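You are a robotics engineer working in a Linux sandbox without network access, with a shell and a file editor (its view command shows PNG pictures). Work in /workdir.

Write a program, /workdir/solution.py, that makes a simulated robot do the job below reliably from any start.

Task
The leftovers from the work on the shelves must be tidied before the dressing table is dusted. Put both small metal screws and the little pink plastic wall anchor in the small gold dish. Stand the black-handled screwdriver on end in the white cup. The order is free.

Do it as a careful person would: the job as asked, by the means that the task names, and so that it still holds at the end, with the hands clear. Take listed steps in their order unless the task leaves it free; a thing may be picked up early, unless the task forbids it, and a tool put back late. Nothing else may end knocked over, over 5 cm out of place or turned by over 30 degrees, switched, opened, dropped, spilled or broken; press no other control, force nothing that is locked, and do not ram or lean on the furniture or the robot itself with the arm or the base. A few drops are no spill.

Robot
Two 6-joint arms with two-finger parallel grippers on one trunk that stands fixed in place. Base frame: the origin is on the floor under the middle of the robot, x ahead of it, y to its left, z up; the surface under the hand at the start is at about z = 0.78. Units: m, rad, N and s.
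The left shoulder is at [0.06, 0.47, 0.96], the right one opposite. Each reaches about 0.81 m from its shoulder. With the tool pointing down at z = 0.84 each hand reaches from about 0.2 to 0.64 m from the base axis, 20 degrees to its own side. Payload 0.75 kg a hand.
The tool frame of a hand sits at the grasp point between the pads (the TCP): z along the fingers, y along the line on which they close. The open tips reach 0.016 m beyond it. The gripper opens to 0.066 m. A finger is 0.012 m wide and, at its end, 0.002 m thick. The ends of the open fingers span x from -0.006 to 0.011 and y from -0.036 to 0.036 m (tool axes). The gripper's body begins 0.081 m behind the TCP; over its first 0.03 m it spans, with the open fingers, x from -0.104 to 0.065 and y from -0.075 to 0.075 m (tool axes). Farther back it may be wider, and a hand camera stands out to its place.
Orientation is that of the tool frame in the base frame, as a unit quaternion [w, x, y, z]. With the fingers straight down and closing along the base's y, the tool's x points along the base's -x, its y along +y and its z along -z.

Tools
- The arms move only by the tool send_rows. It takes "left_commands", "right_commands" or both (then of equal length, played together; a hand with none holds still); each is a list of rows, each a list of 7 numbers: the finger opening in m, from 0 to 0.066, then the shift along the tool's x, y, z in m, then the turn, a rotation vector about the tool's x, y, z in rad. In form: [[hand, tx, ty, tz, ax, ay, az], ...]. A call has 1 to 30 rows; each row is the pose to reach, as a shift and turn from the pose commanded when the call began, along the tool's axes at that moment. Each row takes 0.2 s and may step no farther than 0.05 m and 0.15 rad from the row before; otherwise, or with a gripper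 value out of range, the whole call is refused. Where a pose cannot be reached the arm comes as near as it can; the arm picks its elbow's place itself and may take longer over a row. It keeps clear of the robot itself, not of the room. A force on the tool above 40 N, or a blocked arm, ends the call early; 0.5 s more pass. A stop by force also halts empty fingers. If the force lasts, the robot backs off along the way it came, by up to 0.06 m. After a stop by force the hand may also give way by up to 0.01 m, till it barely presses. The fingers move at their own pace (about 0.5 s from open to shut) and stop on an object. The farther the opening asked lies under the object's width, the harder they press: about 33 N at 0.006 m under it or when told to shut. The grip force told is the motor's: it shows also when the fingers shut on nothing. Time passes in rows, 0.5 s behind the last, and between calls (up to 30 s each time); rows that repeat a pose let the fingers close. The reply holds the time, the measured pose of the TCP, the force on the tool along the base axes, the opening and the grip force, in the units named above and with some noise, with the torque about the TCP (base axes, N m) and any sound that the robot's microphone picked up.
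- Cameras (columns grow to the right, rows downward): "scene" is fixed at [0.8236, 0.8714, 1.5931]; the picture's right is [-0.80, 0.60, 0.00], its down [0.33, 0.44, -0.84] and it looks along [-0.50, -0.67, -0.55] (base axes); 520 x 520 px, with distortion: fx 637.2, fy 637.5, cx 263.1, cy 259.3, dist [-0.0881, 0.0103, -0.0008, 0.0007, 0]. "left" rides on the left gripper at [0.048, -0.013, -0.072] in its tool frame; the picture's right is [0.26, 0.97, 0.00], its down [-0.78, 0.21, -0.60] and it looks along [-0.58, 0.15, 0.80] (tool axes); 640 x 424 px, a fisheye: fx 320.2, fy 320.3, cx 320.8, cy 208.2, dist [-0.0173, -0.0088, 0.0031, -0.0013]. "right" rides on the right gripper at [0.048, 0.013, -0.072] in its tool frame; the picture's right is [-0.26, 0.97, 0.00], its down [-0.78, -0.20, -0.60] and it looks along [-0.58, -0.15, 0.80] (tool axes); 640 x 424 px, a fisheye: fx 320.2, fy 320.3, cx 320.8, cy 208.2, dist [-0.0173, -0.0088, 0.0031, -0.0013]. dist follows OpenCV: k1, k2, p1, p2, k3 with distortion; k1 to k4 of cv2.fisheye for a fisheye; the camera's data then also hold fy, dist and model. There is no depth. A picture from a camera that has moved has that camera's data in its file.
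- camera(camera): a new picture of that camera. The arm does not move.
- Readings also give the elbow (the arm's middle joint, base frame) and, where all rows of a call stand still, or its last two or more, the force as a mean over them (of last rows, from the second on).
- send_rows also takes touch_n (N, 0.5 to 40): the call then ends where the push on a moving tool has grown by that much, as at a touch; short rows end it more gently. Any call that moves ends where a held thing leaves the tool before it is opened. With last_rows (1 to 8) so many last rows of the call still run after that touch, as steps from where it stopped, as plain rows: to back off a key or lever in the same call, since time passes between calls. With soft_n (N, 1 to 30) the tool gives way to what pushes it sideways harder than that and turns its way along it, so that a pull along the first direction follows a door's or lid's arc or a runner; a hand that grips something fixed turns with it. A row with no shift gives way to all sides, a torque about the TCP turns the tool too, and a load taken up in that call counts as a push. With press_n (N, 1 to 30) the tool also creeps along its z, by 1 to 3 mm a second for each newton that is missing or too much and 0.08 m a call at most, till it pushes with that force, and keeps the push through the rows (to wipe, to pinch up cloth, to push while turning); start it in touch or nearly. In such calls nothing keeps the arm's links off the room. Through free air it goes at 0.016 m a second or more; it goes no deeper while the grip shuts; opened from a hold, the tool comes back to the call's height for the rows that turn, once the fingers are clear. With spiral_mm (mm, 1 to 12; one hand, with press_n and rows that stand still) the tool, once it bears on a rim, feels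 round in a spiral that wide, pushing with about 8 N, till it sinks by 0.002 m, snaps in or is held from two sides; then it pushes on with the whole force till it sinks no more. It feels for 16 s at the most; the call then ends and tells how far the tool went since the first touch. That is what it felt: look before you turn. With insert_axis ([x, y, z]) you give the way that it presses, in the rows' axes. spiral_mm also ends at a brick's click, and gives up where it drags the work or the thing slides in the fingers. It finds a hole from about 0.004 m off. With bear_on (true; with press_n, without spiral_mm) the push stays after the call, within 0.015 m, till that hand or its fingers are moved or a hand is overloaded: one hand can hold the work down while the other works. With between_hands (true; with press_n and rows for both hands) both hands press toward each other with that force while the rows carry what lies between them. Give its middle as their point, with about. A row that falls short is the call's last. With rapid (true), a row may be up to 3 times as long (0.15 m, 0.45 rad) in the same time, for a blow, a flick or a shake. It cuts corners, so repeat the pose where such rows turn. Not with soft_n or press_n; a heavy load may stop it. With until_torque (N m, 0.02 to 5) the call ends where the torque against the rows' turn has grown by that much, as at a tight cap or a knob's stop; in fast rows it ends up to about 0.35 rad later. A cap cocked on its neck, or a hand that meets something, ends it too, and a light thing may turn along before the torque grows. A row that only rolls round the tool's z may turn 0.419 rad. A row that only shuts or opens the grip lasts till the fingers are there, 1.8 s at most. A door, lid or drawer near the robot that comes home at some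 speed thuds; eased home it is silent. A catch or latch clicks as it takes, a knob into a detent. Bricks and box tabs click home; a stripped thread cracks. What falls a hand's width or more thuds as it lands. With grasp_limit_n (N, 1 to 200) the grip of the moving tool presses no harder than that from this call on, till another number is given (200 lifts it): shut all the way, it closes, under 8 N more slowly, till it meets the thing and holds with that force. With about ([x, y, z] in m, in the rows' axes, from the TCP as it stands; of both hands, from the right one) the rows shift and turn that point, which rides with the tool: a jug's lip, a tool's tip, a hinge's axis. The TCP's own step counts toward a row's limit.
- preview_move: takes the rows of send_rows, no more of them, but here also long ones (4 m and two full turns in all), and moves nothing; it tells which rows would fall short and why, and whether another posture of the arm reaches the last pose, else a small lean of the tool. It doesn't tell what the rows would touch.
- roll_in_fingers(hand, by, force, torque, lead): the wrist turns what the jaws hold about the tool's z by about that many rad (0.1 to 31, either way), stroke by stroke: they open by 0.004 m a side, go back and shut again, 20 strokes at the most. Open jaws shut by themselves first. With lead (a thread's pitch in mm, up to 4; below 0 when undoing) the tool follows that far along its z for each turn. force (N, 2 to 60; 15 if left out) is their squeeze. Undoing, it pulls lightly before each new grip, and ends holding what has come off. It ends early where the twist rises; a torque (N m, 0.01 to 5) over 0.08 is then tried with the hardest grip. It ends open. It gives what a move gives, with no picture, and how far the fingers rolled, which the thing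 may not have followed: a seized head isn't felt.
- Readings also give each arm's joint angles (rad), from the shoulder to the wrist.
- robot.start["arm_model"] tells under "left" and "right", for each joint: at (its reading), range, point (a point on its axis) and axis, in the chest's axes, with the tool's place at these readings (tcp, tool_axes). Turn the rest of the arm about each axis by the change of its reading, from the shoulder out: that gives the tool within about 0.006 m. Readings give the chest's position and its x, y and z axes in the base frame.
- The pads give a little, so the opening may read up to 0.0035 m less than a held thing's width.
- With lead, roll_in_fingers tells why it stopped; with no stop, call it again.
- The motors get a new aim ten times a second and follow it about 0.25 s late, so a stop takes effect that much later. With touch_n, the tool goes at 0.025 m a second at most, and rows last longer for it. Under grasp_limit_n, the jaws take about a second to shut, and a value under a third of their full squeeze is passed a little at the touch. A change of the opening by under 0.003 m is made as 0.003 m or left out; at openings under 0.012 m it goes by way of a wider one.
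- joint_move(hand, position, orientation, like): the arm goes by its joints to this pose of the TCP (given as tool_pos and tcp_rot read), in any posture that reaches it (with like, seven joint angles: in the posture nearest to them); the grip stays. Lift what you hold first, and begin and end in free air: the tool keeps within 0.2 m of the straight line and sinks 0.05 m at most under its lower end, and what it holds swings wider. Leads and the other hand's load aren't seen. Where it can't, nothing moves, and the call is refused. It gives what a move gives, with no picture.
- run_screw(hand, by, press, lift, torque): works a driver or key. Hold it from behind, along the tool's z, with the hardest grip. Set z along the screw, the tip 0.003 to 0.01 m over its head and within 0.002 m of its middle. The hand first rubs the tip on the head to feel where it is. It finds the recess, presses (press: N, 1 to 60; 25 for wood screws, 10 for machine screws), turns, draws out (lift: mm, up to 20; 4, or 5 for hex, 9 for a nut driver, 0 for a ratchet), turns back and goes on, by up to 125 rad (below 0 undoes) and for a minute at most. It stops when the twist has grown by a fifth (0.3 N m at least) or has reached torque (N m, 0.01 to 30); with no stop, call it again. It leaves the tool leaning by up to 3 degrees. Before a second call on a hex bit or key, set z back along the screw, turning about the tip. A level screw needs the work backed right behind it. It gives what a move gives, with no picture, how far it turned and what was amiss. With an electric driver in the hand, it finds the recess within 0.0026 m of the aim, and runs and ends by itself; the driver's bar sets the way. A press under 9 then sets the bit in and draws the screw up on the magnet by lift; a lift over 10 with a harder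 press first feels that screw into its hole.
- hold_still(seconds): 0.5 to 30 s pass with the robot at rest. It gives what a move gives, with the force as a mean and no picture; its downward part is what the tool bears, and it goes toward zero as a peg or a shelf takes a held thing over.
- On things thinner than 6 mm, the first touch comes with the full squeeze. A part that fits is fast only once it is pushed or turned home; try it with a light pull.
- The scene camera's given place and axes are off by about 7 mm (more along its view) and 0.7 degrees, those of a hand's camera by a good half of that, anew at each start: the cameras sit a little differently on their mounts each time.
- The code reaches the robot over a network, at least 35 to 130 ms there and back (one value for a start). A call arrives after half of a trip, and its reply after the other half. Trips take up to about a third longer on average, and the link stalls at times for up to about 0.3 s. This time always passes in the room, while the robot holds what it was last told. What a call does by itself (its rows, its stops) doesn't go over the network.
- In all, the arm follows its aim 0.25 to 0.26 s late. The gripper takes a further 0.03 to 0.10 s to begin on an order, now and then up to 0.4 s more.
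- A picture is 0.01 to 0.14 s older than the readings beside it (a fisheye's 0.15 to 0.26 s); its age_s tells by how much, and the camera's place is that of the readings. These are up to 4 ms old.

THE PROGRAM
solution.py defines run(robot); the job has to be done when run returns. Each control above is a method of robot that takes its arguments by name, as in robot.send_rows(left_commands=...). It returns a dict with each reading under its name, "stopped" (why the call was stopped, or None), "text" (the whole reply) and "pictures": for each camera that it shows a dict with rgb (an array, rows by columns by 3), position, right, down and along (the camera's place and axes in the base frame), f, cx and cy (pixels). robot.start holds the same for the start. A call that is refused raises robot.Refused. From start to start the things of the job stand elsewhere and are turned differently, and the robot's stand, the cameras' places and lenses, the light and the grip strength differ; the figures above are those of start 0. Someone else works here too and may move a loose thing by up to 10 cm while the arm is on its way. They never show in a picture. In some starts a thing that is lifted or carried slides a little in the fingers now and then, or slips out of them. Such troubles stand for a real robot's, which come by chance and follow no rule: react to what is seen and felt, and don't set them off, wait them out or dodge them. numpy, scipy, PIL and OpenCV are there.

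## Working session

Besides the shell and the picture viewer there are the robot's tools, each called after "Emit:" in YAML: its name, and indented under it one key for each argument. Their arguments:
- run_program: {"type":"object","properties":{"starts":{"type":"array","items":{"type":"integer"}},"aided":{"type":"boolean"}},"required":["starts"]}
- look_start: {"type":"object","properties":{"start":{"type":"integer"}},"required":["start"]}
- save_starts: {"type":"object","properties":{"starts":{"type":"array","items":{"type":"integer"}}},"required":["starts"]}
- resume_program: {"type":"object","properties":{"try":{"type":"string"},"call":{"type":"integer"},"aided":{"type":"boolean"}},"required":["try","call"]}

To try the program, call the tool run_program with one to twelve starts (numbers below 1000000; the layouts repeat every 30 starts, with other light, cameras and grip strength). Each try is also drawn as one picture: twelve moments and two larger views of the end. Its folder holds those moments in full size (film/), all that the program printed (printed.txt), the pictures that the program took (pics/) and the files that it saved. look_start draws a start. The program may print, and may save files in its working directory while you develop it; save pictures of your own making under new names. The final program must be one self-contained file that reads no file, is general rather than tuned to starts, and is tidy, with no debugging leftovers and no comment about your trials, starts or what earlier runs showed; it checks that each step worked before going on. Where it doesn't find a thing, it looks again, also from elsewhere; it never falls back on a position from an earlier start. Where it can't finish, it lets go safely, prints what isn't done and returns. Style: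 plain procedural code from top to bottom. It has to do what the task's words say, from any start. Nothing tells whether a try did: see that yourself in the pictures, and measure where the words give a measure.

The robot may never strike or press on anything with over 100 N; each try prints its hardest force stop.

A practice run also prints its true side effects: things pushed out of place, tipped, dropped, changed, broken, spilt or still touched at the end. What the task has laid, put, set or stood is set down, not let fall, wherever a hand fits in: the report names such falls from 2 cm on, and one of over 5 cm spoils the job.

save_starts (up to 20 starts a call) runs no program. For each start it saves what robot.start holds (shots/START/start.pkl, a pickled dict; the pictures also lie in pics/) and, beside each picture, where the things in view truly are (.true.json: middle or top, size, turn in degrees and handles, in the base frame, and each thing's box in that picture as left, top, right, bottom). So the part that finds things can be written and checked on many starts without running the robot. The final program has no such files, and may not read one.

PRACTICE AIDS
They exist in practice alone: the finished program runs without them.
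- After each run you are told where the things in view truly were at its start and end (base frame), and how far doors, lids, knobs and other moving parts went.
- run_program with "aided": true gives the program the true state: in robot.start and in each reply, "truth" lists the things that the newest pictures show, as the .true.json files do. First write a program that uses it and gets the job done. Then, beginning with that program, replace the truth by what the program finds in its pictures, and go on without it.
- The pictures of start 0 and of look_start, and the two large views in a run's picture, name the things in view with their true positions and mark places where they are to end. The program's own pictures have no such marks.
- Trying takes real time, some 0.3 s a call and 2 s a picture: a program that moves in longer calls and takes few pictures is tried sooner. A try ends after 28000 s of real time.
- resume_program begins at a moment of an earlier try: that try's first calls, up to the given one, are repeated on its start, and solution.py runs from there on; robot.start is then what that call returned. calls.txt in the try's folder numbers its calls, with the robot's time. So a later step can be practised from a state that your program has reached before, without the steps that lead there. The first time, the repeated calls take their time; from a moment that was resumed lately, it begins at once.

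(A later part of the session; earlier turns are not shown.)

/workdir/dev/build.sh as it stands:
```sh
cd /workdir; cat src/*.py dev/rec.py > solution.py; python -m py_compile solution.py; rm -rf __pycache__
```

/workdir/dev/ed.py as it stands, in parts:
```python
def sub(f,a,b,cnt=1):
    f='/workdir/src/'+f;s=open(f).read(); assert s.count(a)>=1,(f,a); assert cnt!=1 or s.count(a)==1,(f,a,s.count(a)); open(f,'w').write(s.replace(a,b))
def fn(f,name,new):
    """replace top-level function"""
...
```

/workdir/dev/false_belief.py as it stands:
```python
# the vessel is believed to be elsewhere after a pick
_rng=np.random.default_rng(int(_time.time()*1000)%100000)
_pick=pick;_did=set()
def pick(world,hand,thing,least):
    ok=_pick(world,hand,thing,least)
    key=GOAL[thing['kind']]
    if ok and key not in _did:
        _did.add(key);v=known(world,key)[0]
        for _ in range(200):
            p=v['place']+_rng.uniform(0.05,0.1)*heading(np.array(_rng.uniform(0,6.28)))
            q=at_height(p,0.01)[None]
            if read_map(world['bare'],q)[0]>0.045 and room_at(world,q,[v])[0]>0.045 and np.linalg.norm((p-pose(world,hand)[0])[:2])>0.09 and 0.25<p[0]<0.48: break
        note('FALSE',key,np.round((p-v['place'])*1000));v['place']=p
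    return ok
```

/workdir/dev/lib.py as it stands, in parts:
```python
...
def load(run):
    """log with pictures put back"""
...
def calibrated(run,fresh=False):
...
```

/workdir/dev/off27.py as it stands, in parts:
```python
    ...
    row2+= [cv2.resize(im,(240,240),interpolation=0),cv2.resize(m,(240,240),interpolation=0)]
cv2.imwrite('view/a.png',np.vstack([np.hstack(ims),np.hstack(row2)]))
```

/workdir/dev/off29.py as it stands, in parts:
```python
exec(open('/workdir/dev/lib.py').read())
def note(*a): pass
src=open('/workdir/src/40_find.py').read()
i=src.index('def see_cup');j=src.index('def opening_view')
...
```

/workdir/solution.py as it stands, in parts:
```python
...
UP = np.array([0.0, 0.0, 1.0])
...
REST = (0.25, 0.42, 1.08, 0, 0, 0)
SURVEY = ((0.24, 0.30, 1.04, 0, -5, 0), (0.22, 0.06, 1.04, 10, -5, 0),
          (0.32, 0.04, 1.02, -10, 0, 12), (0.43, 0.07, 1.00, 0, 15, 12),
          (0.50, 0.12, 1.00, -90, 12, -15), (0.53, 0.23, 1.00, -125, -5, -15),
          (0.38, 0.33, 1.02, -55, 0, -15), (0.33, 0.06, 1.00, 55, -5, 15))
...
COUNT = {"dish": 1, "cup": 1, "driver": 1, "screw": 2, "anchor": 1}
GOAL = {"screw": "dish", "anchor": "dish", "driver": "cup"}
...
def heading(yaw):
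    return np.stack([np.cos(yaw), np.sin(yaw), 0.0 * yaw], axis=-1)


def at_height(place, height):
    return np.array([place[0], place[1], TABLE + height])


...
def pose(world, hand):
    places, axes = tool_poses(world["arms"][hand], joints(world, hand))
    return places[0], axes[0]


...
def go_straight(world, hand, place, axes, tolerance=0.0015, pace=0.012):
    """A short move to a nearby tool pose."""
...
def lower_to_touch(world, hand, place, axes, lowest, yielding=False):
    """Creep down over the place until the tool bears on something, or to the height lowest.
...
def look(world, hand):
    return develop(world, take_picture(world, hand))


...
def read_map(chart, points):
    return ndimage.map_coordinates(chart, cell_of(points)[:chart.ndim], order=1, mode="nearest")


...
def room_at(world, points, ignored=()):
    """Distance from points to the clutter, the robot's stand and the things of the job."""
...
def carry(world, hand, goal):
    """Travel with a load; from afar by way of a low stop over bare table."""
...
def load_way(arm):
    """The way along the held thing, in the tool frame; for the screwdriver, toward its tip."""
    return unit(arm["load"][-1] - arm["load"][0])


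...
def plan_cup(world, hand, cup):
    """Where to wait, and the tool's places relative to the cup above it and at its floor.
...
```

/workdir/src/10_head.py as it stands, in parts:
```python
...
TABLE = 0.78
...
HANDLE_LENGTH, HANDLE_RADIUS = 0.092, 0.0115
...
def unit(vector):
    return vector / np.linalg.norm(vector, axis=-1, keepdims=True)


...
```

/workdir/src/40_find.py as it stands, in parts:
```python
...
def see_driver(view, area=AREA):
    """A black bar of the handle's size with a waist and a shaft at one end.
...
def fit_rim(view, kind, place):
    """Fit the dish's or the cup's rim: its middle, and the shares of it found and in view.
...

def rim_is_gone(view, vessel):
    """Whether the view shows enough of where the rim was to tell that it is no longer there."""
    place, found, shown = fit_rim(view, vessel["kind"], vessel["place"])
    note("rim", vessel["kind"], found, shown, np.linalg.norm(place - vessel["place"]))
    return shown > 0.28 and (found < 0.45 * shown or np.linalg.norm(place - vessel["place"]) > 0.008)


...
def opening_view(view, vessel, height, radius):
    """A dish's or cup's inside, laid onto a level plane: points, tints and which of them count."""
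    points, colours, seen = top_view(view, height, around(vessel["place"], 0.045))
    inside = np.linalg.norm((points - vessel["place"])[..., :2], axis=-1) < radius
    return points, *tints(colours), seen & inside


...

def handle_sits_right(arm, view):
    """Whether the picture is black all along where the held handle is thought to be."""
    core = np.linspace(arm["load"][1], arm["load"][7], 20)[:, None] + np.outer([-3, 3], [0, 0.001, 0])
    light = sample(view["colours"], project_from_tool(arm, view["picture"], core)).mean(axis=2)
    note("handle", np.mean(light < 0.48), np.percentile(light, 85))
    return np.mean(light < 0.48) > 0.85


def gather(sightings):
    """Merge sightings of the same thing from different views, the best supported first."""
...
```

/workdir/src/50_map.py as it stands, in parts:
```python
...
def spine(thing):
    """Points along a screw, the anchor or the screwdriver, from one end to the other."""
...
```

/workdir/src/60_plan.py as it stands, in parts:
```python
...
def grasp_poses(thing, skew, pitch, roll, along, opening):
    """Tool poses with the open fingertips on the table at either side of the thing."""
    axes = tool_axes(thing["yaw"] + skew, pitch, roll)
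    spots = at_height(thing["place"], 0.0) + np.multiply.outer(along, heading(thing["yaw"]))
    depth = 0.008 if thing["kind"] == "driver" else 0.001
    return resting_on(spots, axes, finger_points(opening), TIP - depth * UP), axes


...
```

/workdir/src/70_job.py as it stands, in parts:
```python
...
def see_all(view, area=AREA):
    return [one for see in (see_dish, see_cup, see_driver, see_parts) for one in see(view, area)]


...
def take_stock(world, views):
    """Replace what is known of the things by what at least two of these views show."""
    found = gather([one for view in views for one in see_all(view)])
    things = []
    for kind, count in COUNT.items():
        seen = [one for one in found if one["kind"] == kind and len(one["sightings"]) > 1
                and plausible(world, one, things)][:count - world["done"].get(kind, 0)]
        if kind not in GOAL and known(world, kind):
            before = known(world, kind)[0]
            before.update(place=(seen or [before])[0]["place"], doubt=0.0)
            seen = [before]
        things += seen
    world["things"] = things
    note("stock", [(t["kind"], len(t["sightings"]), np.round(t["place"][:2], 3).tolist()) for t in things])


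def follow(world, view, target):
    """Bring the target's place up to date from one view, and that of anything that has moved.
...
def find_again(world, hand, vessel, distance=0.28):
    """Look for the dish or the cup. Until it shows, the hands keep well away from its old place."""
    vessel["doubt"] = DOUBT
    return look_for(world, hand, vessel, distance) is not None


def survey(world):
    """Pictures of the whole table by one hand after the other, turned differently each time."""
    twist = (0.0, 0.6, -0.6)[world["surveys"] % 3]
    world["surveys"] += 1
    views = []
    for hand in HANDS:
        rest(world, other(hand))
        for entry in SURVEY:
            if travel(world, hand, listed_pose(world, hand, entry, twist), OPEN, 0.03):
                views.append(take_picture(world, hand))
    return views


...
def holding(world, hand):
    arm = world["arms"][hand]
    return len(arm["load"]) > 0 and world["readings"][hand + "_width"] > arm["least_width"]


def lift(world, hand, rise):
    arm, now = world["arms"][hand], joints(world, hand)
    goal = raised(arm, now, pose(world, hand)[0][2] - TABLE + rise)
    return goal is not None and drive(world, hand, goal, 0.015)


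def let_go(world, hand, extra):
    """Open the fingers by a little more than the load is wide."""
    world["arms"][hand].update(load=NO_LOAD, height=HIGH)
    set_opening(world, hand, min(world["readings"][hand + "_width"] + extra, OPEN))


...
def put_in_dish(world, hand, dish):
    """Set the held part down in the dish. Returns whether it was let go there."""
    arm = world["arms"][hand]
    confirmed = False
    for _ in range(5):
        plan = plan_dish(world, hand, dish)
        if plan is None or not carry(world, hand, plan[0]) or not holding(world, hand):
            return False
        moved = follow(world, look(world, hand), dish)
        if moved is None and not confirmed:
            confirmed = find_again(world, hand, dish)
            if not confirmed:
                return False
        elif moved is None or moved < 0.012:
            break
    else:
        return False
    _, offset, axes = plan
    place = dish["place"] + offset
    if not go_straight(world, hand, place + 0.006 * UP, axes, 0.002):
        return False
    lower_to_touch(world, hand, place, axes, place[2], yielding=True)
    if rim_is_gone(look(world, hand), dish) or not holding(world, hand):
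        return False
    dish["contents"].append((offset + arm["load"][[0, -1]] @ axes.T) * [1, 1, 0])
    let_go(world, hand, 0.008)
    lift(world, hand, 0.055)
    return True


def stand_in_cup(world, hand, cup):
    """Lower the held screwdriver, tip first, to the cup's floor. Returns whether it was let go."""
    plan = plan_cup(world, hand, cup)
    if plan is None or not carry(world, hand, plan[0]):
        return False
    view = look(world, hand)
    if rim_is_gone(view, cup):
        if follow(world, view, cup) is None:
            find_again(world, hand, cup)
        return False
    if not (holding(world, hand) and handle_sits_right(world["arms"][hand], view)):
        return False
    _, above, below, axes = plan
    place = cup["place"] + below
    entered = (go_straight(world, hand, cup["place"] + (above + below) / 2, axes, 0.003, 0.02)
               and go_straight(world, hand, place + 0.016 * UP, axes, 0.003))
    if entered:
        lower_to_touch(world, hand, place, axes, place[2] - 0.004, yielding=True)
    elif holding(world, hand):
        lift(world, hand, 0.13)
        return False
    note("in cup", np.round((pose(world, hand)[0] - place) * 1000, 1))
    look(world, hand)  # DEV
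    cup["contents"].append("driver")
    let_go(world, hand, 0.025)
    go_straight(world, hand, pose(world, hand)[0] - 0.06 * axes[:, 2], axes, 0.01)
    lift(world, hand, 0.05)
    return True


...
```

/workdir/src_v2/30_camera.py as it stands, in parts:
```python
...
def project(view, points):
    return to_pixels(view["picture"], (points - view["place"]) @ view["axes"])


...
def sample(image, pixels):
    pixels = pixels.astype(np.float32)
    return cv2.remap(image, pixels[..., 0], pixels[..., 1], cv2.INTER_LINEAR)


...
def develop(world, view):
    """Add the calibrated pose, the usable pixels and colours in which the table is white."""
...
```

```bash
cd /workdir; grep -n "==== driver" runs/020_start109/notes.txt | head; awk '/==== driver/{f=1} f' runs/020_start109/notes.txt | grep -v 'choice\|settled' | cut -c1-210 | head -70
```

```text
134:172 ==== driver right
172 ==== driver right
172 route left 0.14 0.101 [0.121  0.1616]
173 route right 0.14 0.0909 [0.114 0.116]
176 follow cup True [ 0.3907 -0.2989  0.885 ] [-0.8 -2.   0.2] 0.0
176 grasp right driver [ 0. 30.  0.] -0.012
176 route right 0.14 0.0194 [0.1119 0.0394]
180 follow driver True [ 0.3863 -0.0983  0.7915] [3.  0.3 0.3] -0.3
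191 touch [-2.0, -1.7, -1.3, -0.7, 0.8, 0.0, -0.5, -0.7, 0.2] [0.0, 5.1, 5.4, 5.7, 7.2, 9.3, 0.5, -2.7, 10.4, 13.3]
192 at grasp [0.6 0.6 0.9]
193 closed 0.0227 32.4
195 handle 1.0 0.19579074
196 FALSE cup [-78. -19.   0.]
196 cup plan [130.  20.] [ 0.8536 -0.0132  2.222  -0.6869  1.1676 -0.9888]
196 stop [ 0.33 -0.22  0.92] 60.0 0.1369 0.1369
196 route right 0.14 0.003 [0.0183 0.044 ]
198 route right 0.18 -0.0002 [0.0486 0.035 ]
202 rim cup 0.0 0.2778 0.0
202 handle 1.0 0.13255078
217 no touch [-2.6, -0.5, -3.0, -0.7, -2.4, -1.2, -2.3, -1.2, -3.1, -0.8, -1.3, -1.8] [0.0, 5.5, 5.7, 5.0, 5.4, 6.4, 5.9, 6.9, 7.6, 2.3, 6.1, 5.8, 6.3]
217 in cup [ 0.  -0.2 -4.7]
222 route right 0.14 0.0159 [0.0366 0.047 ]
225 follow cup True [ 0.3908 -0.2972  0.885 ] [78.5 20.1 -0.4] 0.0
225 cup area 0
225 route right 0.14 0.027 [0.0498 0.047 ]
228 follow cup True [ 0.3917 -0.2977  0.885 ] [ 1.2 -0.3 -0.4] 0.0
228 cup area 0
228 route right 0.14 0.0925 [0.1178 0.1133]
229 route left 0.14 0.096 [0.1618 0.116 ]
232 route left 0.14 0.0927 [0.1135 0.1127]
235 route left 0.14 0.0904 [0.1104 0.1448]
238 route left 0.14 0.1253 [0.1453 0.1696]
241 route left 0.14 0.1182 [0.1696 0.1382]
244 route left 0.14 0.1141 [0.1382 0.1441]
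247 route left 0.14 0.1232 [0.1432 0.1836]
250 route left 0.14 0.122 [0.1859 0.142 ]
253 route left 0.14 0.1198 [0.1398 0.1616]
254 route right 0.14 0.0935 [0.1135 0.116 ]
257 route right 0.14 0.0917 [0.1135 0.1117]
260 route right 0.14 0.0888 [0.1105 0.145 ]
263 route right 0.14 0.1254 [0.1454 0.1709]
266 route right 0.14 0.1194 [0.1723 0.1394]
269 route right 0.14 0.068 [0.1391 0.088 ]
272 route right 0.14 0.0656 [0.0856 0.111 ]
275 route right 0.14 0.0921 [0.1137 0.1327]
278 stock [('dish', 8, [0.333, 0.249]), ('cup', 4, [0.391, -0.297])]
278 route right 0.14 0.0965 [0.1299 0.1165]
281 follow cup True [ 0.3909 -0.2974  0.885 ] [ 0.2 -1.1 -0.3] 0.0
281 cup area 0
281 route right 0.14 0.0858 [0.118  0.1058]
284 follow cup True [ 0.3914 -0.2978  0.885 ] [ 0.6 -0.8 -0.4] 0.0
284 cup area 0
284 route right 0.14 0.0842 [0.1042 0.1133]
285 route left 0.14 0.096 [0.1579 0.116 ]
288 route left 0.14 0.0917 [0.1142 0.1117]
291 route left 0.14 0.0884 [0.1094 0.145 ]
294 route left 0.14 0.1244 [0.1444 0.1642]
297 route left 0.14 0.1101 [0.164  0.1301]
300 route left 0.14 0.1093 [0.1293 0.1527]
303 route left 0.14 0.1302 [0.1502 0.1933]
306 route left 0.14 0.1126 [0.1933 0.1326]
309 route left 0.14 0.1114 [0.1314 0.1616]
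310 route right 0.14 0.0937 [0.1137 0.116 ]
313 route right 0.14 0.0927 [0.1132 0.1127]
316 route right 0.14 0.0909 [0.111  0.1448]
319 route right 0.14 0.1247 [0.1447 0.1614]
322 route right 0.14 0.128 [0.161  0.1481]
325 route right 0.14 0.0679 [0.1484 0.0879]
328 route right 0.14 0.0661 [0.0861 0.1122]
331 route right 0.14 0.092 [0.1155 0.142 ]
334 stock [('dish', 8, [0.334, 0.248]), ('cup', 4, [0.391, -0.298])]
```

```bash
cd /workdir; cat > dev/off30.py <<'EOF'
exec(open('/workdir/dev/lib.py').read())
def note(*a): pass
ims=[]
for run in ('020_start106','020_start107','020_start111','020_start109'):
    w,V,L=calibrated(run);row=[]
    calls=[int(l.split()[0]) for l in open(f'/workdir/runs/{run}/notes.txt') if ' rim cup' in l or ' in cup' in l]
    calls=[calls[0],calls[-2],calls[-1]+2]
    for c in calls:
        v=min(V,key=lambda v:abs(v['call']-c)); im=v['picture']['rgb'][...,::-1].copy()
        cv2.putText(im,f'{run[-3:]} {v["call"]}',(5,25),0,0.9,(0,0,255),2);row.append(cv2.resize(im,(420,278)))
    ims.append(np.hstack(row))
cv2.imwrite('view/a.png',np.vstack(ims))
# the fallen driver in the later surveys
seen=[]
for v in V:
    if 229<v['call']<392:
        s=see_driver(v);p=np.array([[0.41,-0.435,0.79]]);px=project(v,p)
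        if sample(v['usable'],px[None])[0,0]>0.99: seen.append((v['call'],v['hand'][0],round(float(unit(v['place']-p[0])[2]),2),[np.round(o['place'][:2]*1000).astype(int).tolist() for o in s]))
print(seen)
EOF
python dev/off30.py; grep -h " rim cup" runs/01[0-8]*/notes.txt | awk '{printf "%.2f/%.2f ", $4,$5}' | tr ' ' '\n' | sort | uniq -c | awk '{printf "%s(%s) ",$2,$1}'
```

```text
[(244, 'l', 0.4, []), (250, 'l', 0.36, []), (257, 'r', 0.77, [[410, -436]]), (260, 'r', 0.56, []), (275, 'r', 0.89, []), (278, 'r', 0.56, []), (281, 'r', 0.87, [[411, -436]]), (284, 'r', 0.86, []), (303, 'l', 0.35, []), (316, 'r', 0.59, [[410, -431], [648, -21]]), (337, 'r', 0.89, [[410, -437]]), (340, 'r', 0.87, [[412, -436]]), (356, 'l', 0.4, []), (359, 'l', 0.36, []), (369, 'r', 0.78, [[410, -436]]), (375, 'r', 0.58, [[645, -34]]), (390, 'r', 0.55, [])]
0.00/0.10(1) 0.00/0.40(2) 0.00/0.42(1) 0.25/0.25(1) 0.28/0.28(1) 0.29/0.29(1) 0.31/0.31(2) 0.32/0.32(3) 0.33/0.33(3) 0.35/0.35(2) 0.36/0.36(4) 0.36/0.39(1) 0.38/0.38(1) 0.39/0.39(2) 0.39/0.40(1) 0.40/0.40(4) 0.42/0.42(2) 0.43/0.43(2) 0.44/0.44(2) 0.47/0.47(1) 0.49/0.49(1) 0.50/0.50(2) 0.54/0.54(1) 0.58/0.58(1) 0.60/0.60(2) 
```

View /workdir/view/a.png

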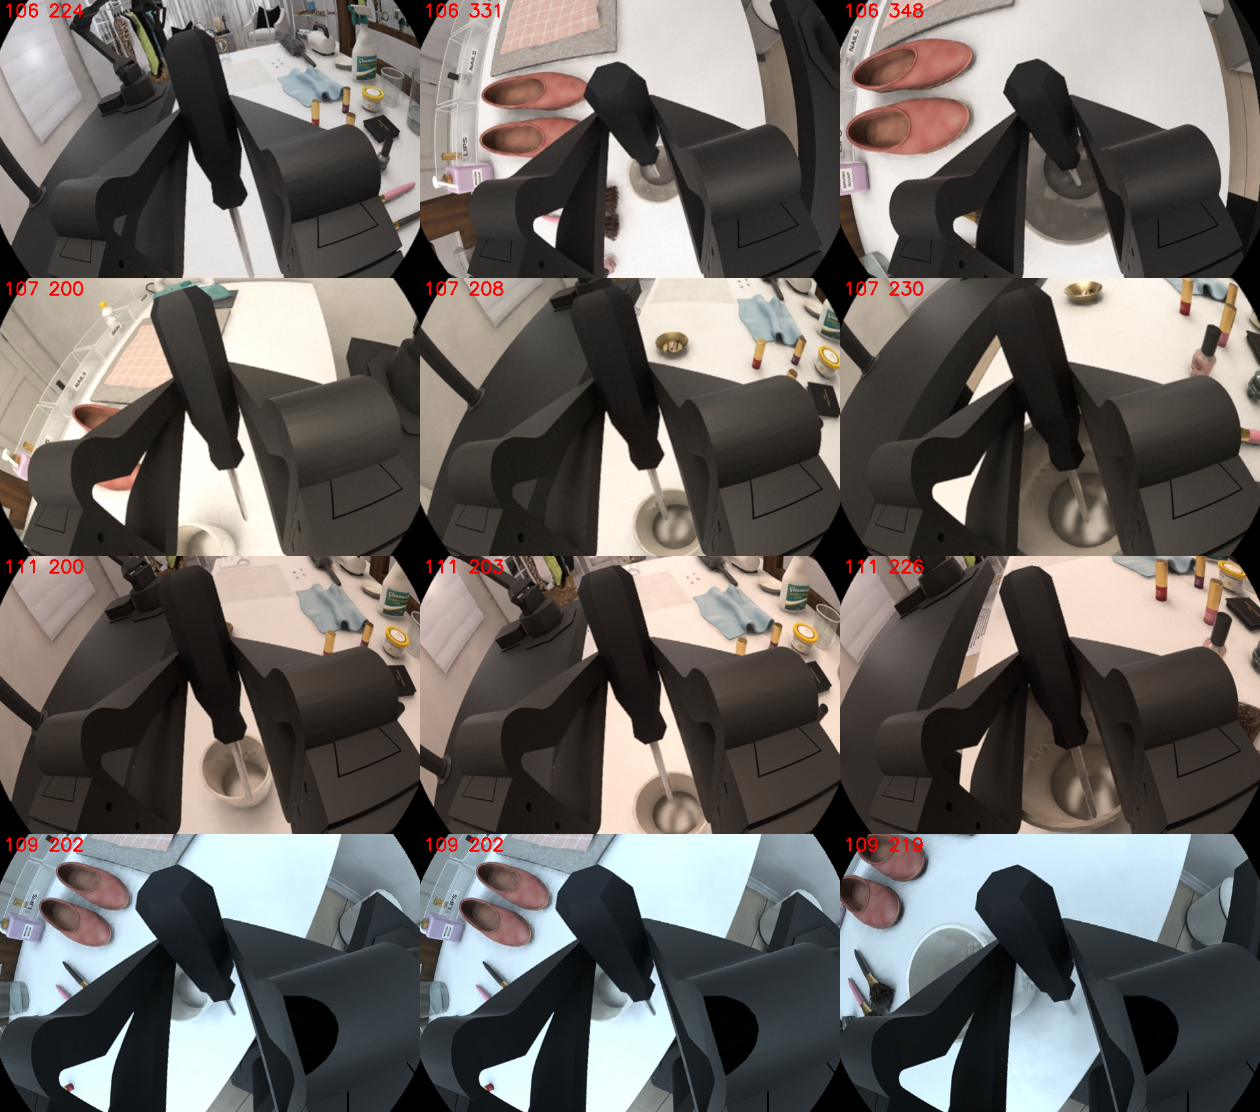

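```bash
cd /workdir; cat > dev/off31.py <<'EOF'
exec(open('/workdir/dev/lib.py').read())
def note(*a): pass
import re
for run in sys.argv[1:]:
    w,V,L=calibrated(run);N=open(f'/workdir/runs/{run}/notes.txt').read().splitlines();out=[]
    cup=None
    for l in N:
        m=re.search(r'follow cup \w+ \[(.*?)\]',l)
        if m: cup=np.array(m.group(1).split(),float)
        m=re.search(r'FALSE cup \[(.*?)\]',l)
        if m: cup=cup+np.array(m.group(1).split(),float)/1000
        m=re.search(r'handle',l)
        if ' in cup' in l:
            c=int(l.split()[0])+2;v=min(V,key=lambda v:abs(v['call']-c));arm=w['arms'][v['hand']]
            g=[x for x in N if ' grasp ' in x and 'driver' in x and int(x.split()[0])<c][-1]
            sk,pi,ro=np.radians(np.array(re.search(r'\[(.*?)\]',g).group(1).split(),float));al=float(g.split()[-1])
            th={'kind':'driver','place':np.array([0.4,0,TABLE+HANDLE_RADIUS]),'yaw':0.0}
            p,ax=grasp_poses(th,sk,pi,ro,al,0.042);v['load']=(spine(th)-p)@ax*[1,0,1];develop(w,v)
            p,f,s=fit_rim(v,'cup',cup);out.append('%.2f/%.2f/%.0f(p%d h%.0f)'%(f,s,np.linalg.norm(p-cup)*1000,np.degrees(pi),(v['place'][2]-cup[2])*1000))
    print(run[4:],*out,end=' | ',flush=True)
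EOF
(python dev/off31.py $(cd runs; ls -d 017* 020*) > /tmp/a.txt &  python dev/off31.py $(cd runs; ls -d 018* 011*) > /tmp/b.txt; wait); cat /tmp/a.txt /tmp/b.txt
```

```text
start100 0.00/0.03/0(p14 h103) | start101 0.25/0.25/6(p29 h121) | start102 0.24/0.24/6(p25 h127) | start103 0.00/0.04/0(p5 h117) | start104 0.00/0.00/0(p-5 h92) | start105 0.18/0.25/4(p29 h121) | start94 0.19/0.22/6(p20 h119) | start95 0.24/0.24/4(p29 h124) | start96 0.21/0.24/7(p29 h127) | start97 0.17/0.21/4(p29 h132) | start98 0.00/0.14/6(p10 h123) | start99 0.18/0.24/5(p29 h124) | start106 0.00/0.00/0(p-20 h75) 0.24/0.24/5(p29 h130) | start107 0.00/0.00/0(p0 h94) | start109 0.00/0.22/0(p29 h112) | start110 0.22/0.22/5(p14 h118) | start111 0.00/0.00/0(p-5 h83) | start116 0.19/0.22/4(p29 h123) | start66 0.18/0.24/6(p29 h123) | start67 0.19/0.22/5(p29 h123) | start79 0.19/0.24/6(p29 h126) | start80 0.22/0.22/4(p14 h122) | start81 0.00/0.00/0(p5 h104) | start82 0.00/0.00/0(p0 h114) | start106 0.00/0.00/0(p-20 h81) | start107 0.00/0.00/0(p0 h92) | start108 0.21/0.22/1(p20 h118) | start109 0.24/0.24/2(p29 h112) | start110 0.00/0.11/0(p14 h115) | start111 0.00/0.00/0(p-5 h85) | start112 0.00/0.01/0(p5 h107) | start113 0.00/0.01/0(p5 h104) | start114 0.00/0.12/0(p20 h115) | start115 0.22/0.22/2(p29 h125) | start116 0.21/0.24/6(p29 h123) | start117 0.22/0.25/5(p25 h129) | 
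```

```bash
cd /workdir; sed -e "s#p,f,s=fit_rim(v,'cup',cup);out.append.*#_,li,_,_,ins=opening_view(v,{'place':cup},0.07,0.03);out.append('%d:%.2f'%(ins.sum(),np.median(np.r_[li[ins],0])))#" dev/off31.py > dev/off32.py; (python dev/off32.py $(cd runs; ls -d 017* 020*) > /tmp/a.txt &  python dev/off32.py $(cd runs; ls -d 018* 011*) > /tmp/b.txt; wait); cat /tmp/a.txt /tmp/b.txt | sed 's/start//g'
```

```text
100 1362:0.33 | 101 1226:0.30 | 102 1227:0.34 | 103 1362:0.38 | 104 1399:0.35 | 105 1278:0.35 | 94 1245:0.33 | 95 1329:0.33 | 96 1260:0.34 | 97 1190:0.29 | 98 1420:0.38 | 99 1158:0.34 | 106 1340:1.05 1195:0.38 | 107 1364:0.33 | 109 1125:0.90 | 110 1569:0.36 | 111 1137:0.31 | 116 1224:0.38 | 66 1310:0.34 | 67 1304:0.29 | 79 1446:0.30 | 80 1244:0.34 | 81 1292:0.35 | 82 1332:0.33 | 106 1329:0.37 | 107 1373:0.34 | 108 1251:0.35 | 109 1109:0.30 | 110 1569:0.34 | 111 1255:0.31 | 112 1433:0.33 | 113 1393:0.34 | 114 1259:0.33 | 115 1316:0.31 | 116 1191:0.36 | 117 1200:0.32 | 
```

```bash
cd /workdir; python - <<'EOF'
exec(open('dev/ed.py').read())
fn('40_find.py','rim_is_gone','''
def rim_is_there(view, vessel, if_hidden):
    """Whether the rim shows where it is thought to be; if_hidden if too little of it is in view."""
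    place, found, shown = fit_rim(view, vessel["kind"], vessel["place"])
    note("rim", vessel["kind"], found, shown, np.linalg.norm(place - vessel["place"]))
    if found == 0 and shown < 0.22:
        return if_hidden
    return found > 0.45 * shown and np.linalg.norm(place - vessel["place"]) < 0.008
''')
sub('40_find.py','''def handle_sits_right(arm, view):''','''def looks_into(view, cup):
    """Whether a view from close above shows the cup's dim inside rather than the table."""
    _, light, _, _, inside = opening_view(view, cup, 0.07, 0.03)
    note("inside", np.median(np.r_[light[inside], 0.0]))
    return np.median(np.r_[light[inside], 0.0]) < 0.62


def handle_sits_right(arm, view):''')
sub('70_job.py','''    if rim_is_gone(look(world, hand), dish) or not holding(world, hand):''','''    if not (rim_is_there(look(world, hand), dish, True) and holding(world, hand)):''')
fn('70_job.py','stand_in_cup','''
def wait_over_cup(world, hand, cup):
    """Bring the screwdriver's tip over the cup, which must be seen. Returns the plan, or None."""
    for just_seen in (False, True):
        plan = plan_cup(world, hand, cup)
        if plan is None or not carry(world, hand, plan[0]):
            return None
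        view = look(world, hand)
        if not (holding(world, hand) and handle_sits_right(world["arms"][hand], view)):
            return None
        if rim_is_there(view, cup, just_seen):
            return plan
        if follow(world, view, cup) is None and not find_again(world, hand, cup):
            return None


def stand_in_cup(world, hand, cup):
    """Lower the held screwdriver, tip first, to the cup's floor. Returns whether it was let go."""
    plan = wait_over_cup(world, hand, cup)
    if plan is None:
        return False
    _, above, below, axes = plan
    place = cup["place"] + below
    entered = (go_straight(world, hand, cup["place"] + (above + below) / 2, axes, 0.003, 0.02)
               and go_straight(world, hand, place + 0.016 * UP, axes, 0.003)
               and looks_into(look(world, hand), cup))
    if entered:
        lower_to_touch(world, hand, place, axes, place[2] - 0.004, yielding=True)
    elif holding(world, hand):
        lift(world, hand, cup["place"][2] + above[2] - pose(world, hand)[0][2])
        return False
    note("in cup", np.round((pose(world, hand)[0] - place) * 1000, 1))
    cup["contents"].append("driver")
    let_go(world, hand, 0.025)
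    go_straight(world, hand, pose(world, hand)[0] - 0.06 * axes[:, 2], axes, 0.01)
    lift(world, hand, 0.05)
    return True
''')
sub('70_job.py','''    """Replace what is known of the things by what at least two of these views show."""
    found = gather([one for view in views for one in see_all(view)])
    things = []
    for kind, count in COUNT.items():
        seen = [one for one in found if one["kind"] == kind and len(one["sightings"]) > 1
''','''    """Replace what is known of the things by what these views show.

    Two views must agree, but one is enough for a thing that lies where the map has bare table.
    """
    found = gather([one for view in views for one in see_all(view)])
    things = []
    for kind, count in COUNT.items():
        least = 1 if kind in GOAL and "room" in world else 2
        seen = [one for one in found if one["kind"] == kind and len(one["sightings"]) >= least
''')
sub('70_job.py','''    twist = (0.0, 0.6, -0.6)[world["surveys"] % 3]
''','''    twist = (0.0, 0.6, -0.6)[world["surveys"] % 3]
    entries = SURVEY + (REST,) if world["surveys"] else SURVEY
''')
sub('70_job.py','''        for entry in SURVEY:''','''        for entry in entries:''')
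EOF
grep -n "rim_is_gone" src/*.py; cat >> dev/false_belief.py <<'EOF'
# in some tries the belief goes wrong only after the check above the cup
_wait=wait_over_cup
def wait_over_cup(world,hand,cup):
    plan=_wait(world,hand,cup)
    if plan is not None and 'late' not in _did:
        _did.add('late')
        for _ in range(300):
            p=cup['place']+_rng.uniform(0.085,0.1)*heading(np.array(_rng.uniform(0,6.28)));q=at_height(p,0.01)[None]
            away=(plan[3]@load_way(world['arms'][hand]))*[1,1,0]
            if read_map(world['bare'],q)[0]>0.06 and room_at(world,q,[cup])[0]>0.06 and 0.27<p[0]<0.48 and (p-cup['place'])@unit(plan[1]*[1,1,0])>0.06:
                note('FALSE late',np.round((p-cup['place'])*1000));cup['place']=p;break
    return plan
EOF
cat src/*.py dev/rec.py dev/false_belief.py > solution.py; python -m py_compile solution.py; rm -rf __pycache__
```

```text
(no output)
```

Emit:
run_program:
  starts: [106,109,104,113,114]
  aided: true

```text
start 106: the program ran to its end; ended at 355 s after 262 calls; force stops 3, the hardest at 51 N; side effects: none; picture: runs/021_start106/film.png
truly, at the start (base frame, m): wood screw middle [0.333, 0.085, 0.784], turned 98.0 degrees; gilt dish middle [0.415, 0.258, 0.792], turned -52.0 degrees; wood screw middle [0.383, 0.075, 0.784], turned -105.0 degrees; wall anchor middle [0.412, -0.09, 0.783], turned -65.0 degrees; screwdriver middle [0.454, -0.006, 0.79], turned -85.0 degrees; brush cup middle [0.475, -0.235, 0.833], turned 143.0 degrees; polish cap middle [0.58, -0.03, 0.821], turned 90.0 degrees; lipstick cap middle [0.59, 0.13, 0.83], turned 90.0 degrees; lipstick middle [0.59, 0.13, 0.814], turned 90.0 degrees; nail polish middle [0.58, -0.03, 0.805], turned 90.0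 degrees; makeup brush middle [0.64, -0.12, 0.796], turned -180.0 degrees; lipstick cap middle [0.64, 0.05, 0.83], turned 90.0 degrees; makeup brush middle [0.64, -0.18, 0.796], turned 176.0 degrees
truly, at the end (base frame, m): wood screw middle [0.403, 0.249, 0.788], turned 135.0 degrees; gilt dish middle [0.415, 0.258, 0.792], turned -52.0 degrees; wood screw middle [0.425, 0.262, 0.788], turned -59.0 degrees; wall anchor middle [0.416, 0.256, 0.787], turned 120.0 degrees; screwdriver middle [0.468, -0.218, 0.861], turned -83.0 degrees; brush cup middle [0.469, -0.229, 0.833], turned 140.0 degrees
truly, parts that move: middle table drawer slides from 0 (shut) to 330 (open) mm: 0 at the start, 0 to 0 on the way, 0 at the end; left table drawer slides from 0 (shut) to 330 (open) mm: 0 at the start, 0 to 0 on the way, 0 at the end; soap pump slides from 0 (shut) to 13 (open) mm: -0 at the start, -0 to -0 on the way, -0 at the end; powder compact lid turns from 0 (shut) to 115 (open) degrees: -0 at the start, -0 to -0 on the way, -0 at the end

start 109: the program ran to its end; ended at 314 s after 239 calls; force stops 0; side effects: none; picture: runs/021_start109/film.png
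truly, at the start (base frame, m): wood screw middle [0.314, 0.035, 0.784], turned 95.0 degrees; gilt dish middle [0.341, 0.248, 0.792], turned 137.0 degrees; wood screw middle [0.474, 0.087, 0.784], turned 23.0 degrees; wall anchor middle [0.46, 0.128, 0.783], turned -17.0 degrees; screwdriver middle [0.433, -0.11, 0.79], turned -14.0 degrees; brush cup middle [0.398, -0.298, 0.833], turned 138.0 degrees; polish cap middle [0.58, -0.03, 0.821], turned 90.0 degrees; lipstick cap middle [0.59, 0.13, 0.83], turned 90.0 degrees; nail polish middle [0.58, -0.03, 0.805], turned 90.0 degrees; lipstick middle [0.59, 0.13, 0.814], turned 90.0 degrees; makeup brush middle [0.64, -0.12, 0.796], turned -180.0 degrees; lipstick cap middle [0.64, 0.05, 0.83], turned 90.0 degrees; makeup brush middle [0.64, -0.18, 0.796], turned 176.0 degrees; middle table drawer middle [0.469, -0.051, 0.671], slid to 0.0 (shut 0.0, open 0.33)
truly, at the end (base frame, m): wood screw middle [0.333, 0.255, 0.788], turned 62.0 degrees; gilt dish middle [0.341, 0.248, 0.792], turned 137.0 degrees; wood screw middle [0.349, 0.242, 0.788], turned 46.0 degrees; wall anchor middle [0.342, 0.249, 0.787], turned 44.0 degrees; screwdriver middle [0.395, -0.287, 0.862], turned -93.0 degrees; brush cup middle [0.398, -0.298, 0.833], turned 138.0 degrees
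truly, parts that move: middle table drawer slides from 0 (shut) to 330 (open) mm: 0 at the start, 0 to 0 on the way, 0 at the end; soap pump slides from 0 (shut) to 13 (open) mm: -0 at the start, -0 to -0 on the way, -0 at the end

start 104: the program ran to its end; ended at 372 s after 278 calls; force stops 1, the hardest at 50 N; side effects: none; picture: runs/021_start104/film.png
truly, at the start (base frame, m): wood screw middle [0.356, 0.009, 0.784], turned 40.0 degrees; gilt dish middle [0.448, 0.222, 0.792], turned 125.0 degrees; wood screw middle [0.497, 0.01, 0.784], turned 170.0 degrees; wall anchor middle [0.442, 0.024, 0.783], turned 148.0 degrees; screwdriver middle [0.405, -0.049, 0.79], turned -170.0 degrees; brush cup middle [0.376, -0.239, 0.833], turned 116.0 degrees; polish cap middle [0.53, -0.03, 0.821], turned 90.0 degrees; lipstick cap middle [0.54, 0.13, 0.83], turned 90.0 degrees; nail polish middle [0.53, -0.03, 0.805], turned 90.0 degrees; lipstick middle [0.54, 0.13, 0.814], turned 90.0 degrees; makeup brush middle [0.59, -0.12, 0.796], turned -180.0 degrees; makeup brush middle [0.59, -0.18, 0.796], turned 176.0 degrees; lipstick cap middle [0.59, 0.05, 0.83], turned 90.0 degrees; polish cap middle [0.62, -0.05, 0.821], turned 110.0 degrees; lipstick middle [0.59, 0.05, 0.814], turned 90.0 degrees; middle table drawer middle [0.419, -0.051, 0.671], slid to 0.0 (shut 0.0, open 0.33)
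truly, at the end (base frame, m): wood screw middle [0.439, 0.232, 0.788], turned 48.0 degrees; gilt dish middle [0.448, 0.222, 0.792], turned 125.0 degrees; wood screw middle [0.454, 0.21, 0.788], turned -151.0 degrees; wall anchor middle [0.45, 0.222, 0.787], turned -150.0 degrees; screwdriver middle [0.377, -0.228, 0.862], turned -77.0 degrees; brush cup middle [0.376, -0.239, 0.833], turned 116.0 degrees
truly, parts that move: middle table drawer slides from 0 (shut) to 330 (open) mm: 0 at the start, 0 to 0 on the way, 0 at the end; soap pump slides from 0 (shut) to 13 (open) mm: -0 at the start, -0 to -0 on the way, -0 at the end; powder compact lid turns from 0 (shut) to 115 (open) degrees: -0 at the start, -0 to -0 on the way, -0 at the end

start 113: the program ran to its end; ended at 390 s after 283 calls; force stops 0; side effects: none; picture: runs/021_start113/film.png
truly, at the start (base frame, m): wood screw middle [0.319, 0.113, 0.784], turned 70.0 degrees; gilt dish middle [0.352, 0.234, 0.792], turned -36.0 degrees; wood screw middle [0.466, 0.102, 0.784], turned -145.0 degrees; wall anchor middle [0.32, -0.055, 0.783], turned 145.0 degrees; screwdriver middle [0.436, -0.008, 0.79], turned -53.0 degrees; brush cup middle [0.352, -0.199, 0.833], turned -41.0 degrees; lipstick cap middle [0.54, 0.13, 0.83], turned 90.0 degrees; polish cap middle [0.53, -0.03, 0.821], turned 90.0 degrees; lipstick middle [0.54, 0.13, 0.814], turned 90.0 degrees; nail polish middle [0.53, -0.03, 0.805], turned 90.0 degrees; makeup brush middle [0.59, -0.12, 0.796], turned -180.0 degrees; makeup brush middle [0.59, -0.18, 0.796], turned 176.0 degrees; lipstick cap middle [0.59, 0.05, 0.83], turned 90.0 degrees; polish cap middle [0.62, -0.05, 0.821], turned 110.0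 degrees; lipstick middle [0.59, 0.05, 0.814], turned 90.0 degrees; lipstick cap middle [0.65, 0.16, 0.83], turned 90.0 degrees
truly, at the end (base frame, m): wood screw middle [0.357, 0.234, 0.787], turned 76.0 degrees; gilt dish middle [0.352, 0.234, 0.792], turned -36.0 degrees; wood screw middle [0.341, 0.233, 0.788], turned -88.0 degrees; wall anchor middle [0.35, 0.233, 0.787], turned -99.0 degrees; screwdriver middle [0.349, -0.188, 0.862], turned -88.0 degrees; brush cup middle [0.352, -0.199, 0.833], turned -41.0 degrees
truly, parts that move: middle table drawer slides from 0 (shut) to 330 (open) mm: 0 at the start, 0 to 0 on the way, 0 at the end; glass cleaner trigger turns from 0 (shut) to 20 (open) degrees: -0 at the start, -0 to -0 on the way, -0 at the end; soap pump slides from 0 (shut) to 13 (open) mm: -0 at the start, -0 to -0 on the way, -0 at the end; powder compact lid turns from 0 (shut) to 115 (open) degrees: -0 at the start, -0 to -0 on the way, -0 at the end

start 114: the program ran to its end; ended at 571 s after 415 calls; force stops 0; side effects: screw on the floor; picture: runs/021_start114/film.png
truly, at the start (base frame, m): wood screw middle [0.297, 0.171, 0.784], turned -128.0 degrees; gilt dish middle [0.271, 0.279, 0.792], turned -134.0 degrees; wood screw middle [0.496, 0.256, 0.784], turned -74.0 degrees; wall anchor middle [0.373, -0.065, 0.783], turned -96.0 degrees; screwdriver middle [0.366, 0.058, 0.79], turned 53.0 degrees; brush cup middle [0.455, -0.239, 0.833], turned -157.0 degrees; lipstick cap middle [0.54, 0.18, 0.83], turned 90.0 degrees; lipstick middle [0.54, 0.18, 0.814], turned 90.0 degrees; polish cap middle [0.53, 0.02, 0.821], turned 90.0 degrees; lipstick cap middle [0.59, 0.1, 0.83], turned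 90.0 degrees; nail polish middle [0.53, 0.02, 0.805], turned 90.0 degrees; makeup brush middle [0.59, -0.07, 0.796], turned -180.0 degrees; lipstick middle [0.59, 0.1, 0.814], turned 90.0 degrees; lipstick cap middle [0.65, 0.21, 0.83], turned 90.0 degrees; makeup brush middle [0.59, -0.13, 0.796], turned 176.0 degrees; lipstick middle [0.65, 0.21, 0.814], turned 90.0 degrees
truly, at the end (base frame, m): gilt dish middle [0.273, 0.245, 0.792], turned -133.0 degrees; wood screw middle [0.272, 0.255, 0.785], turned -2.0 degrees; wall anchor middle [0.279, 0.235, 0.787], turned -150.0 degrees; screwdriver middle [0.449, -0.23, 0.861], turned -54.0 degrees; brush cup middle [0.455, -0.239, 0.833], turned -157.0 degrees; bead bracelet middle [0.283, 0.853, 0.99], turned 90.0 degrees
truly, parts that move: middle table drawer slides from 0 (shut) to 330 (open) mm: 0 at the start, 0 to 0 on the way, 0 at the end; soap pump slides from 0 (shut) to 13 (open) mm: -0 at the start, -0 to -0 on the way, -0 at the end
```

```bash
cd /workdir; sh dev/build.sh; python dev/brief.py 021 | grep -v 'SCREW\|ANCHOR' | cut -c1-520
```

```text
021_start104 50 stock d9 c4 d8 s9 s6 a7 
  193 DRIVER RIGHT g0,-5,0,-0.004 w0.0224 h1.00/0.18 228 FALSE cup [-58. 26. 0.] h1.00/0.13 r0.00/0.28/0 235 unseen cup 238 MOVED cup T [58.3, -25.8] h1.00/0.13 r0.32/0.32/1 241 FALSE late [-54. 83. 0.] 244 STOP  hand): the force on the tool  h1.00/0.13 r0.00/0.29/0 248 unseen cup 251 MOVED cup T [54.1, -83.3] h1.00/0.13 r0.32/0.32/1 258 inside 0.38245878 in-3.4 C945 
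021_start106 50 stock d8 c8 d9 s7 s6 a6 
  182 DRIVER RIGHT g0,-20,-5,-0.004 dz2.1 w0.0228 h1.00/0.22 206 FALSE cup [-94. 1. 0.] h1.00/0.17 r0.00/0.11/0 213 unseen cup 216 unseen cup 219 MOVED cup T [93.9, -2.0] h1.00/0.17 r0.00/0.14/0 222 FALSE late [-59. 69. 0.] 224 STOP  hand): the force on the tool  h1.00/0.17 r0.00/0.12/0 228 unseen cup 231 MOVED cup T [56.9, -58.3] h1.00/0.17 r0.00/0.11/0 238 inside 0.4070506 in-0.1 C687 
021_start109 50 stock d8 c4 d6 s8 s7 a5 
  171 DRIVER RIGHT g0,30,0,-0.012 w0.0227 h1.00/0.18 195 FALSE cup [-20. 64. 0.] h1.00/0.11 r0.00/0.32/0 202 MOVED cup T [19.9, -62.3] h1.00/0.12 r0.32/0.32/0 205 FALSE late [-7. 91. 0.] 210 inside 0.78736645 h1.00/0.11 r0.00/0.31/0 214 MOVED cup T [7.1, -91.2] h1.00/0.11 r0.32/0.32/1 221 inside 0.32581285 in-3.9 C602 
021_start113 50 stock d8 c4 d7 s8 s7 a8 
  201 DRIVER RIGHT g0,5,-9,-0.012 w0.0224 h1.00/0.14 229 FALSE cup [-30. 60. 0.] h1.00/0.12 r0.00/0.50/0 236 unseen cup 239 MOVED cup T [30.2, -60.2] h1.00/0.12 r0.57/0.57/1 242 FALSE late [-49. 74. 0.] 246 inside 0.9311614 h1.00/0.12 r0.00/0.51/0 250 unseen cup 253 MOVED cup T [49.5, -74.5] h1.00/0.12 r0.57/0.57/1 260 inside 0.3791752 in-3.0 C619 
021_start114 50 stock d5 c7 d6 s8 s6 a6 
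  214 DRIVER RIGHT g0,20,0,-0.012 w0.0227 h1.00/0.19 240 FALSE cup [-42. 76. 0.] h1.00/0.10 r0.00/0.36/0 247 MOVED cup T [41.1, -74.5] h1.00/0.11 r0.38/0.38/2 250 FALSE late [-27. 89. 0.] 254 inside 0.8460302 h1.00/0.10 r0.00/0.35/0 258 MOVED cup T [27.2, -89.0] h1.00/0.10 r0.39/0.39/2 266 inside 0.3476324 in-3.3 C697 344 stock d5 c7 D163/155 D289/160 407 stock d5 c7 D146/156 D290/153 
```

```bash
cd /workdir; python dev/brief.py 021_start114 | cut -c1-420; python - <<'EOF'
import pickle,numpy as np
L=[e for e in pickle.load(open('/workdir/runs/021_start114/log.pkl','rb')) if e[0]!='note']
last=None
for i,(n,kw,r) in enumerate(L[:215]):
    T=r.get('truth') or []
    s=[(t['name'][-5:],t['centre']) for t in T if t['name'] in('wood screw','gilt dish')]
    if i>50 and n!='camera' and (last is None or len(s)!=len(last) or any(np.linalg.norm(np.subtract(a[1],b[1]))>0.012 for a,b in zip(s,last))):
        print(i,n,r.get('left_tool_pos'),r.get('left_width'),s);last=s
EOF
```

```text
021_start114 50 stock d5 c7 d6 s8 s6 a6 
  50 SCREW LEFT g0,0,0,0.0 w0.0025 66 FALSE dish [56. 38. 0.] 68 SLIP dropF 74 MOVED screw T [31.5, 1.7] 
  74 SCREW LEFT g180,0,0,0.0 w0.0025 93 unseen dish 94 SLIP dropF 99 MOVED dish F [-56.0, -36.3] 99 unseen screw 102 unseen screw 105 unseen screw D7/0 D0/0 128 pushed [ 1.1238 -34.256 0. ] 131 unseen screw 134 unseen screw 137 unseen screw 
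  137 ANCHOR LEFT g180,-16,0,0.0 w0.0058 r0.46/0.46/0 D28/153 D62/159 
  180 SCREW LEFT g0,0,0,0.0 w0.0025 r0.44/0.44/1 D157/157 D228/159 
  214 DRIVER RIGHT g0,20,0,-0.012 w0.0227 h1.00/0.19 240 FALSE cup [-42. 76. 0.] h1.00/0.10 r0.00/0.36/0 247 MOVED cup T [41.1, -74.5] h1.00/0.11 r0.38/0.38/2 250 FALSE late [-27. 89. 0.] 254 inside 0.8460302 h1.00/0.10 r0.00/0.35/0 258 MOVED cup T [27.2, -89.0] h1.00/0.10 r0.39/0.39/2 266 inside 0.3476324 in-3.3 C697 344 stock d5 c7 D163/155 D289/160 407 stock d5 c7 D146/156 D290/153 
51 send_rows [0.2435, 0.4227, 1.0816] 0.066 [('screw', [0.297, 0.171, 0.784]), (' dish', [0.271, 0.279, 0.792]), ('screw', [0.496, 0.256, 0.784])]
66 send_rows [0.4974, 0.2547, 0.8233] 0.0025 [('screw', [0.297, 0.171, 0.784]), (' dish', [0.271, 0.279, 0.792]), ('screw', [0.496, 0.257, 0.812])]
67 send_rows [0.4192, 0.3003, 0.8337] 0.0025 [('screw', [0.297, 0.171, 0.784]), (' dish', [0.271, 0.279, 0.792]), ('screw', [0.418, 0.302, 0.822])]
68 send_rows [0.3971, 0.3043, 0.8371] 0.0 [('screw', [0.297, 0.171, 0.784]), (' dish', [0.271, 0.279, 0.792]), ('screw', [0.426, 0.306, 0.782])]
89 send_rows [0.2982, 0.1697, 0.8267] 0.0025 [('screw', [0.299, 0.171, 0.815]), (' dish', [0.271, 0.279, 0.792]), ('screw', [0.426, 0.306, 0.782])]
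90 send_rows [0.3258, 0.2227, 0.8321] 0.0025 [('screw', [0.326, 0.224, 0.82]), (' dish', [0.271, 0.279, 0.792]), ('screw', [0.426, 0.306, 0.782])]
91 send_rows [0.339, 0.3099, 0.8461] 0.0025 [('screw', [0.339, 0.311, 0.835]), (' dish', [0.271, 0.279, 0.792]), ('screw', [0.426, 0.306, 0.782])]
94 send_rows [0.2784, 0.3428, 0.9442] 0.0 [('screw', [0.243, 0.448, 0.002]), (' dish', [0.271, 0.279, 0.792]), ('screw', [0.426, 0.306, 0.782])]
120 send_rows [0.2742, 0.3107, 0.8072] 0.0298 [('screw', [0.243, 0.448, 0.002]), (' dish', [0.272, 0.267, 0.793]), ('screw', [0.426, 0.306, 0.782])]
123 send_rows [0.2763, 0.2849, 0.8095] 0.0298 [('screw', [0.243, 0.448, 0.002]), (' dish', [0.273, 0.245, 0.792]), ('screw', [0.426, 0.306, 0.782])]
194 send_rows [0.4282, 0.3037, 0.8265] 0.0025 [('screw', [0.243, 0.448, 0.002]), (' dish', [0.273, 0.245, 0.792]), ('screw', [0.426, 0.306, 0.815])]
195 send_rows [0.3566, 0.2623, 0.8303] 0.0025 [('screw', [0.243, 0.448, 0.002]), (' dish', [0.273, 0.245, 0.792]), ('screw', [0.353, 0.261, 0.819])]
196 send_rows [0.2806, 0.2563, 0.8508] 0.0025 [('screw', [0.243, 0.448, 0.002]), (' dish', [0.273, 0.245, 0.792]), ('screw', [0.276, 0.253, 0.84])]
199 send_rows [0.274, 0.2575, 0.8096] 0.0024 [('screw', [0.243, 0.448, 0.002]), (' dish', [0.273, 0.245, 0.792]), ('screw', [0.27, 0.255, 0.798])]
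206 send_rows [0.2758, 0.2591, 0.8033] 0.0104 [('screw', [0.243, 0.448, 0.002]), (' dish', [0.273, 0.245, 0.792]), ('screw', [0.272, 0.254, 0.785])]
```

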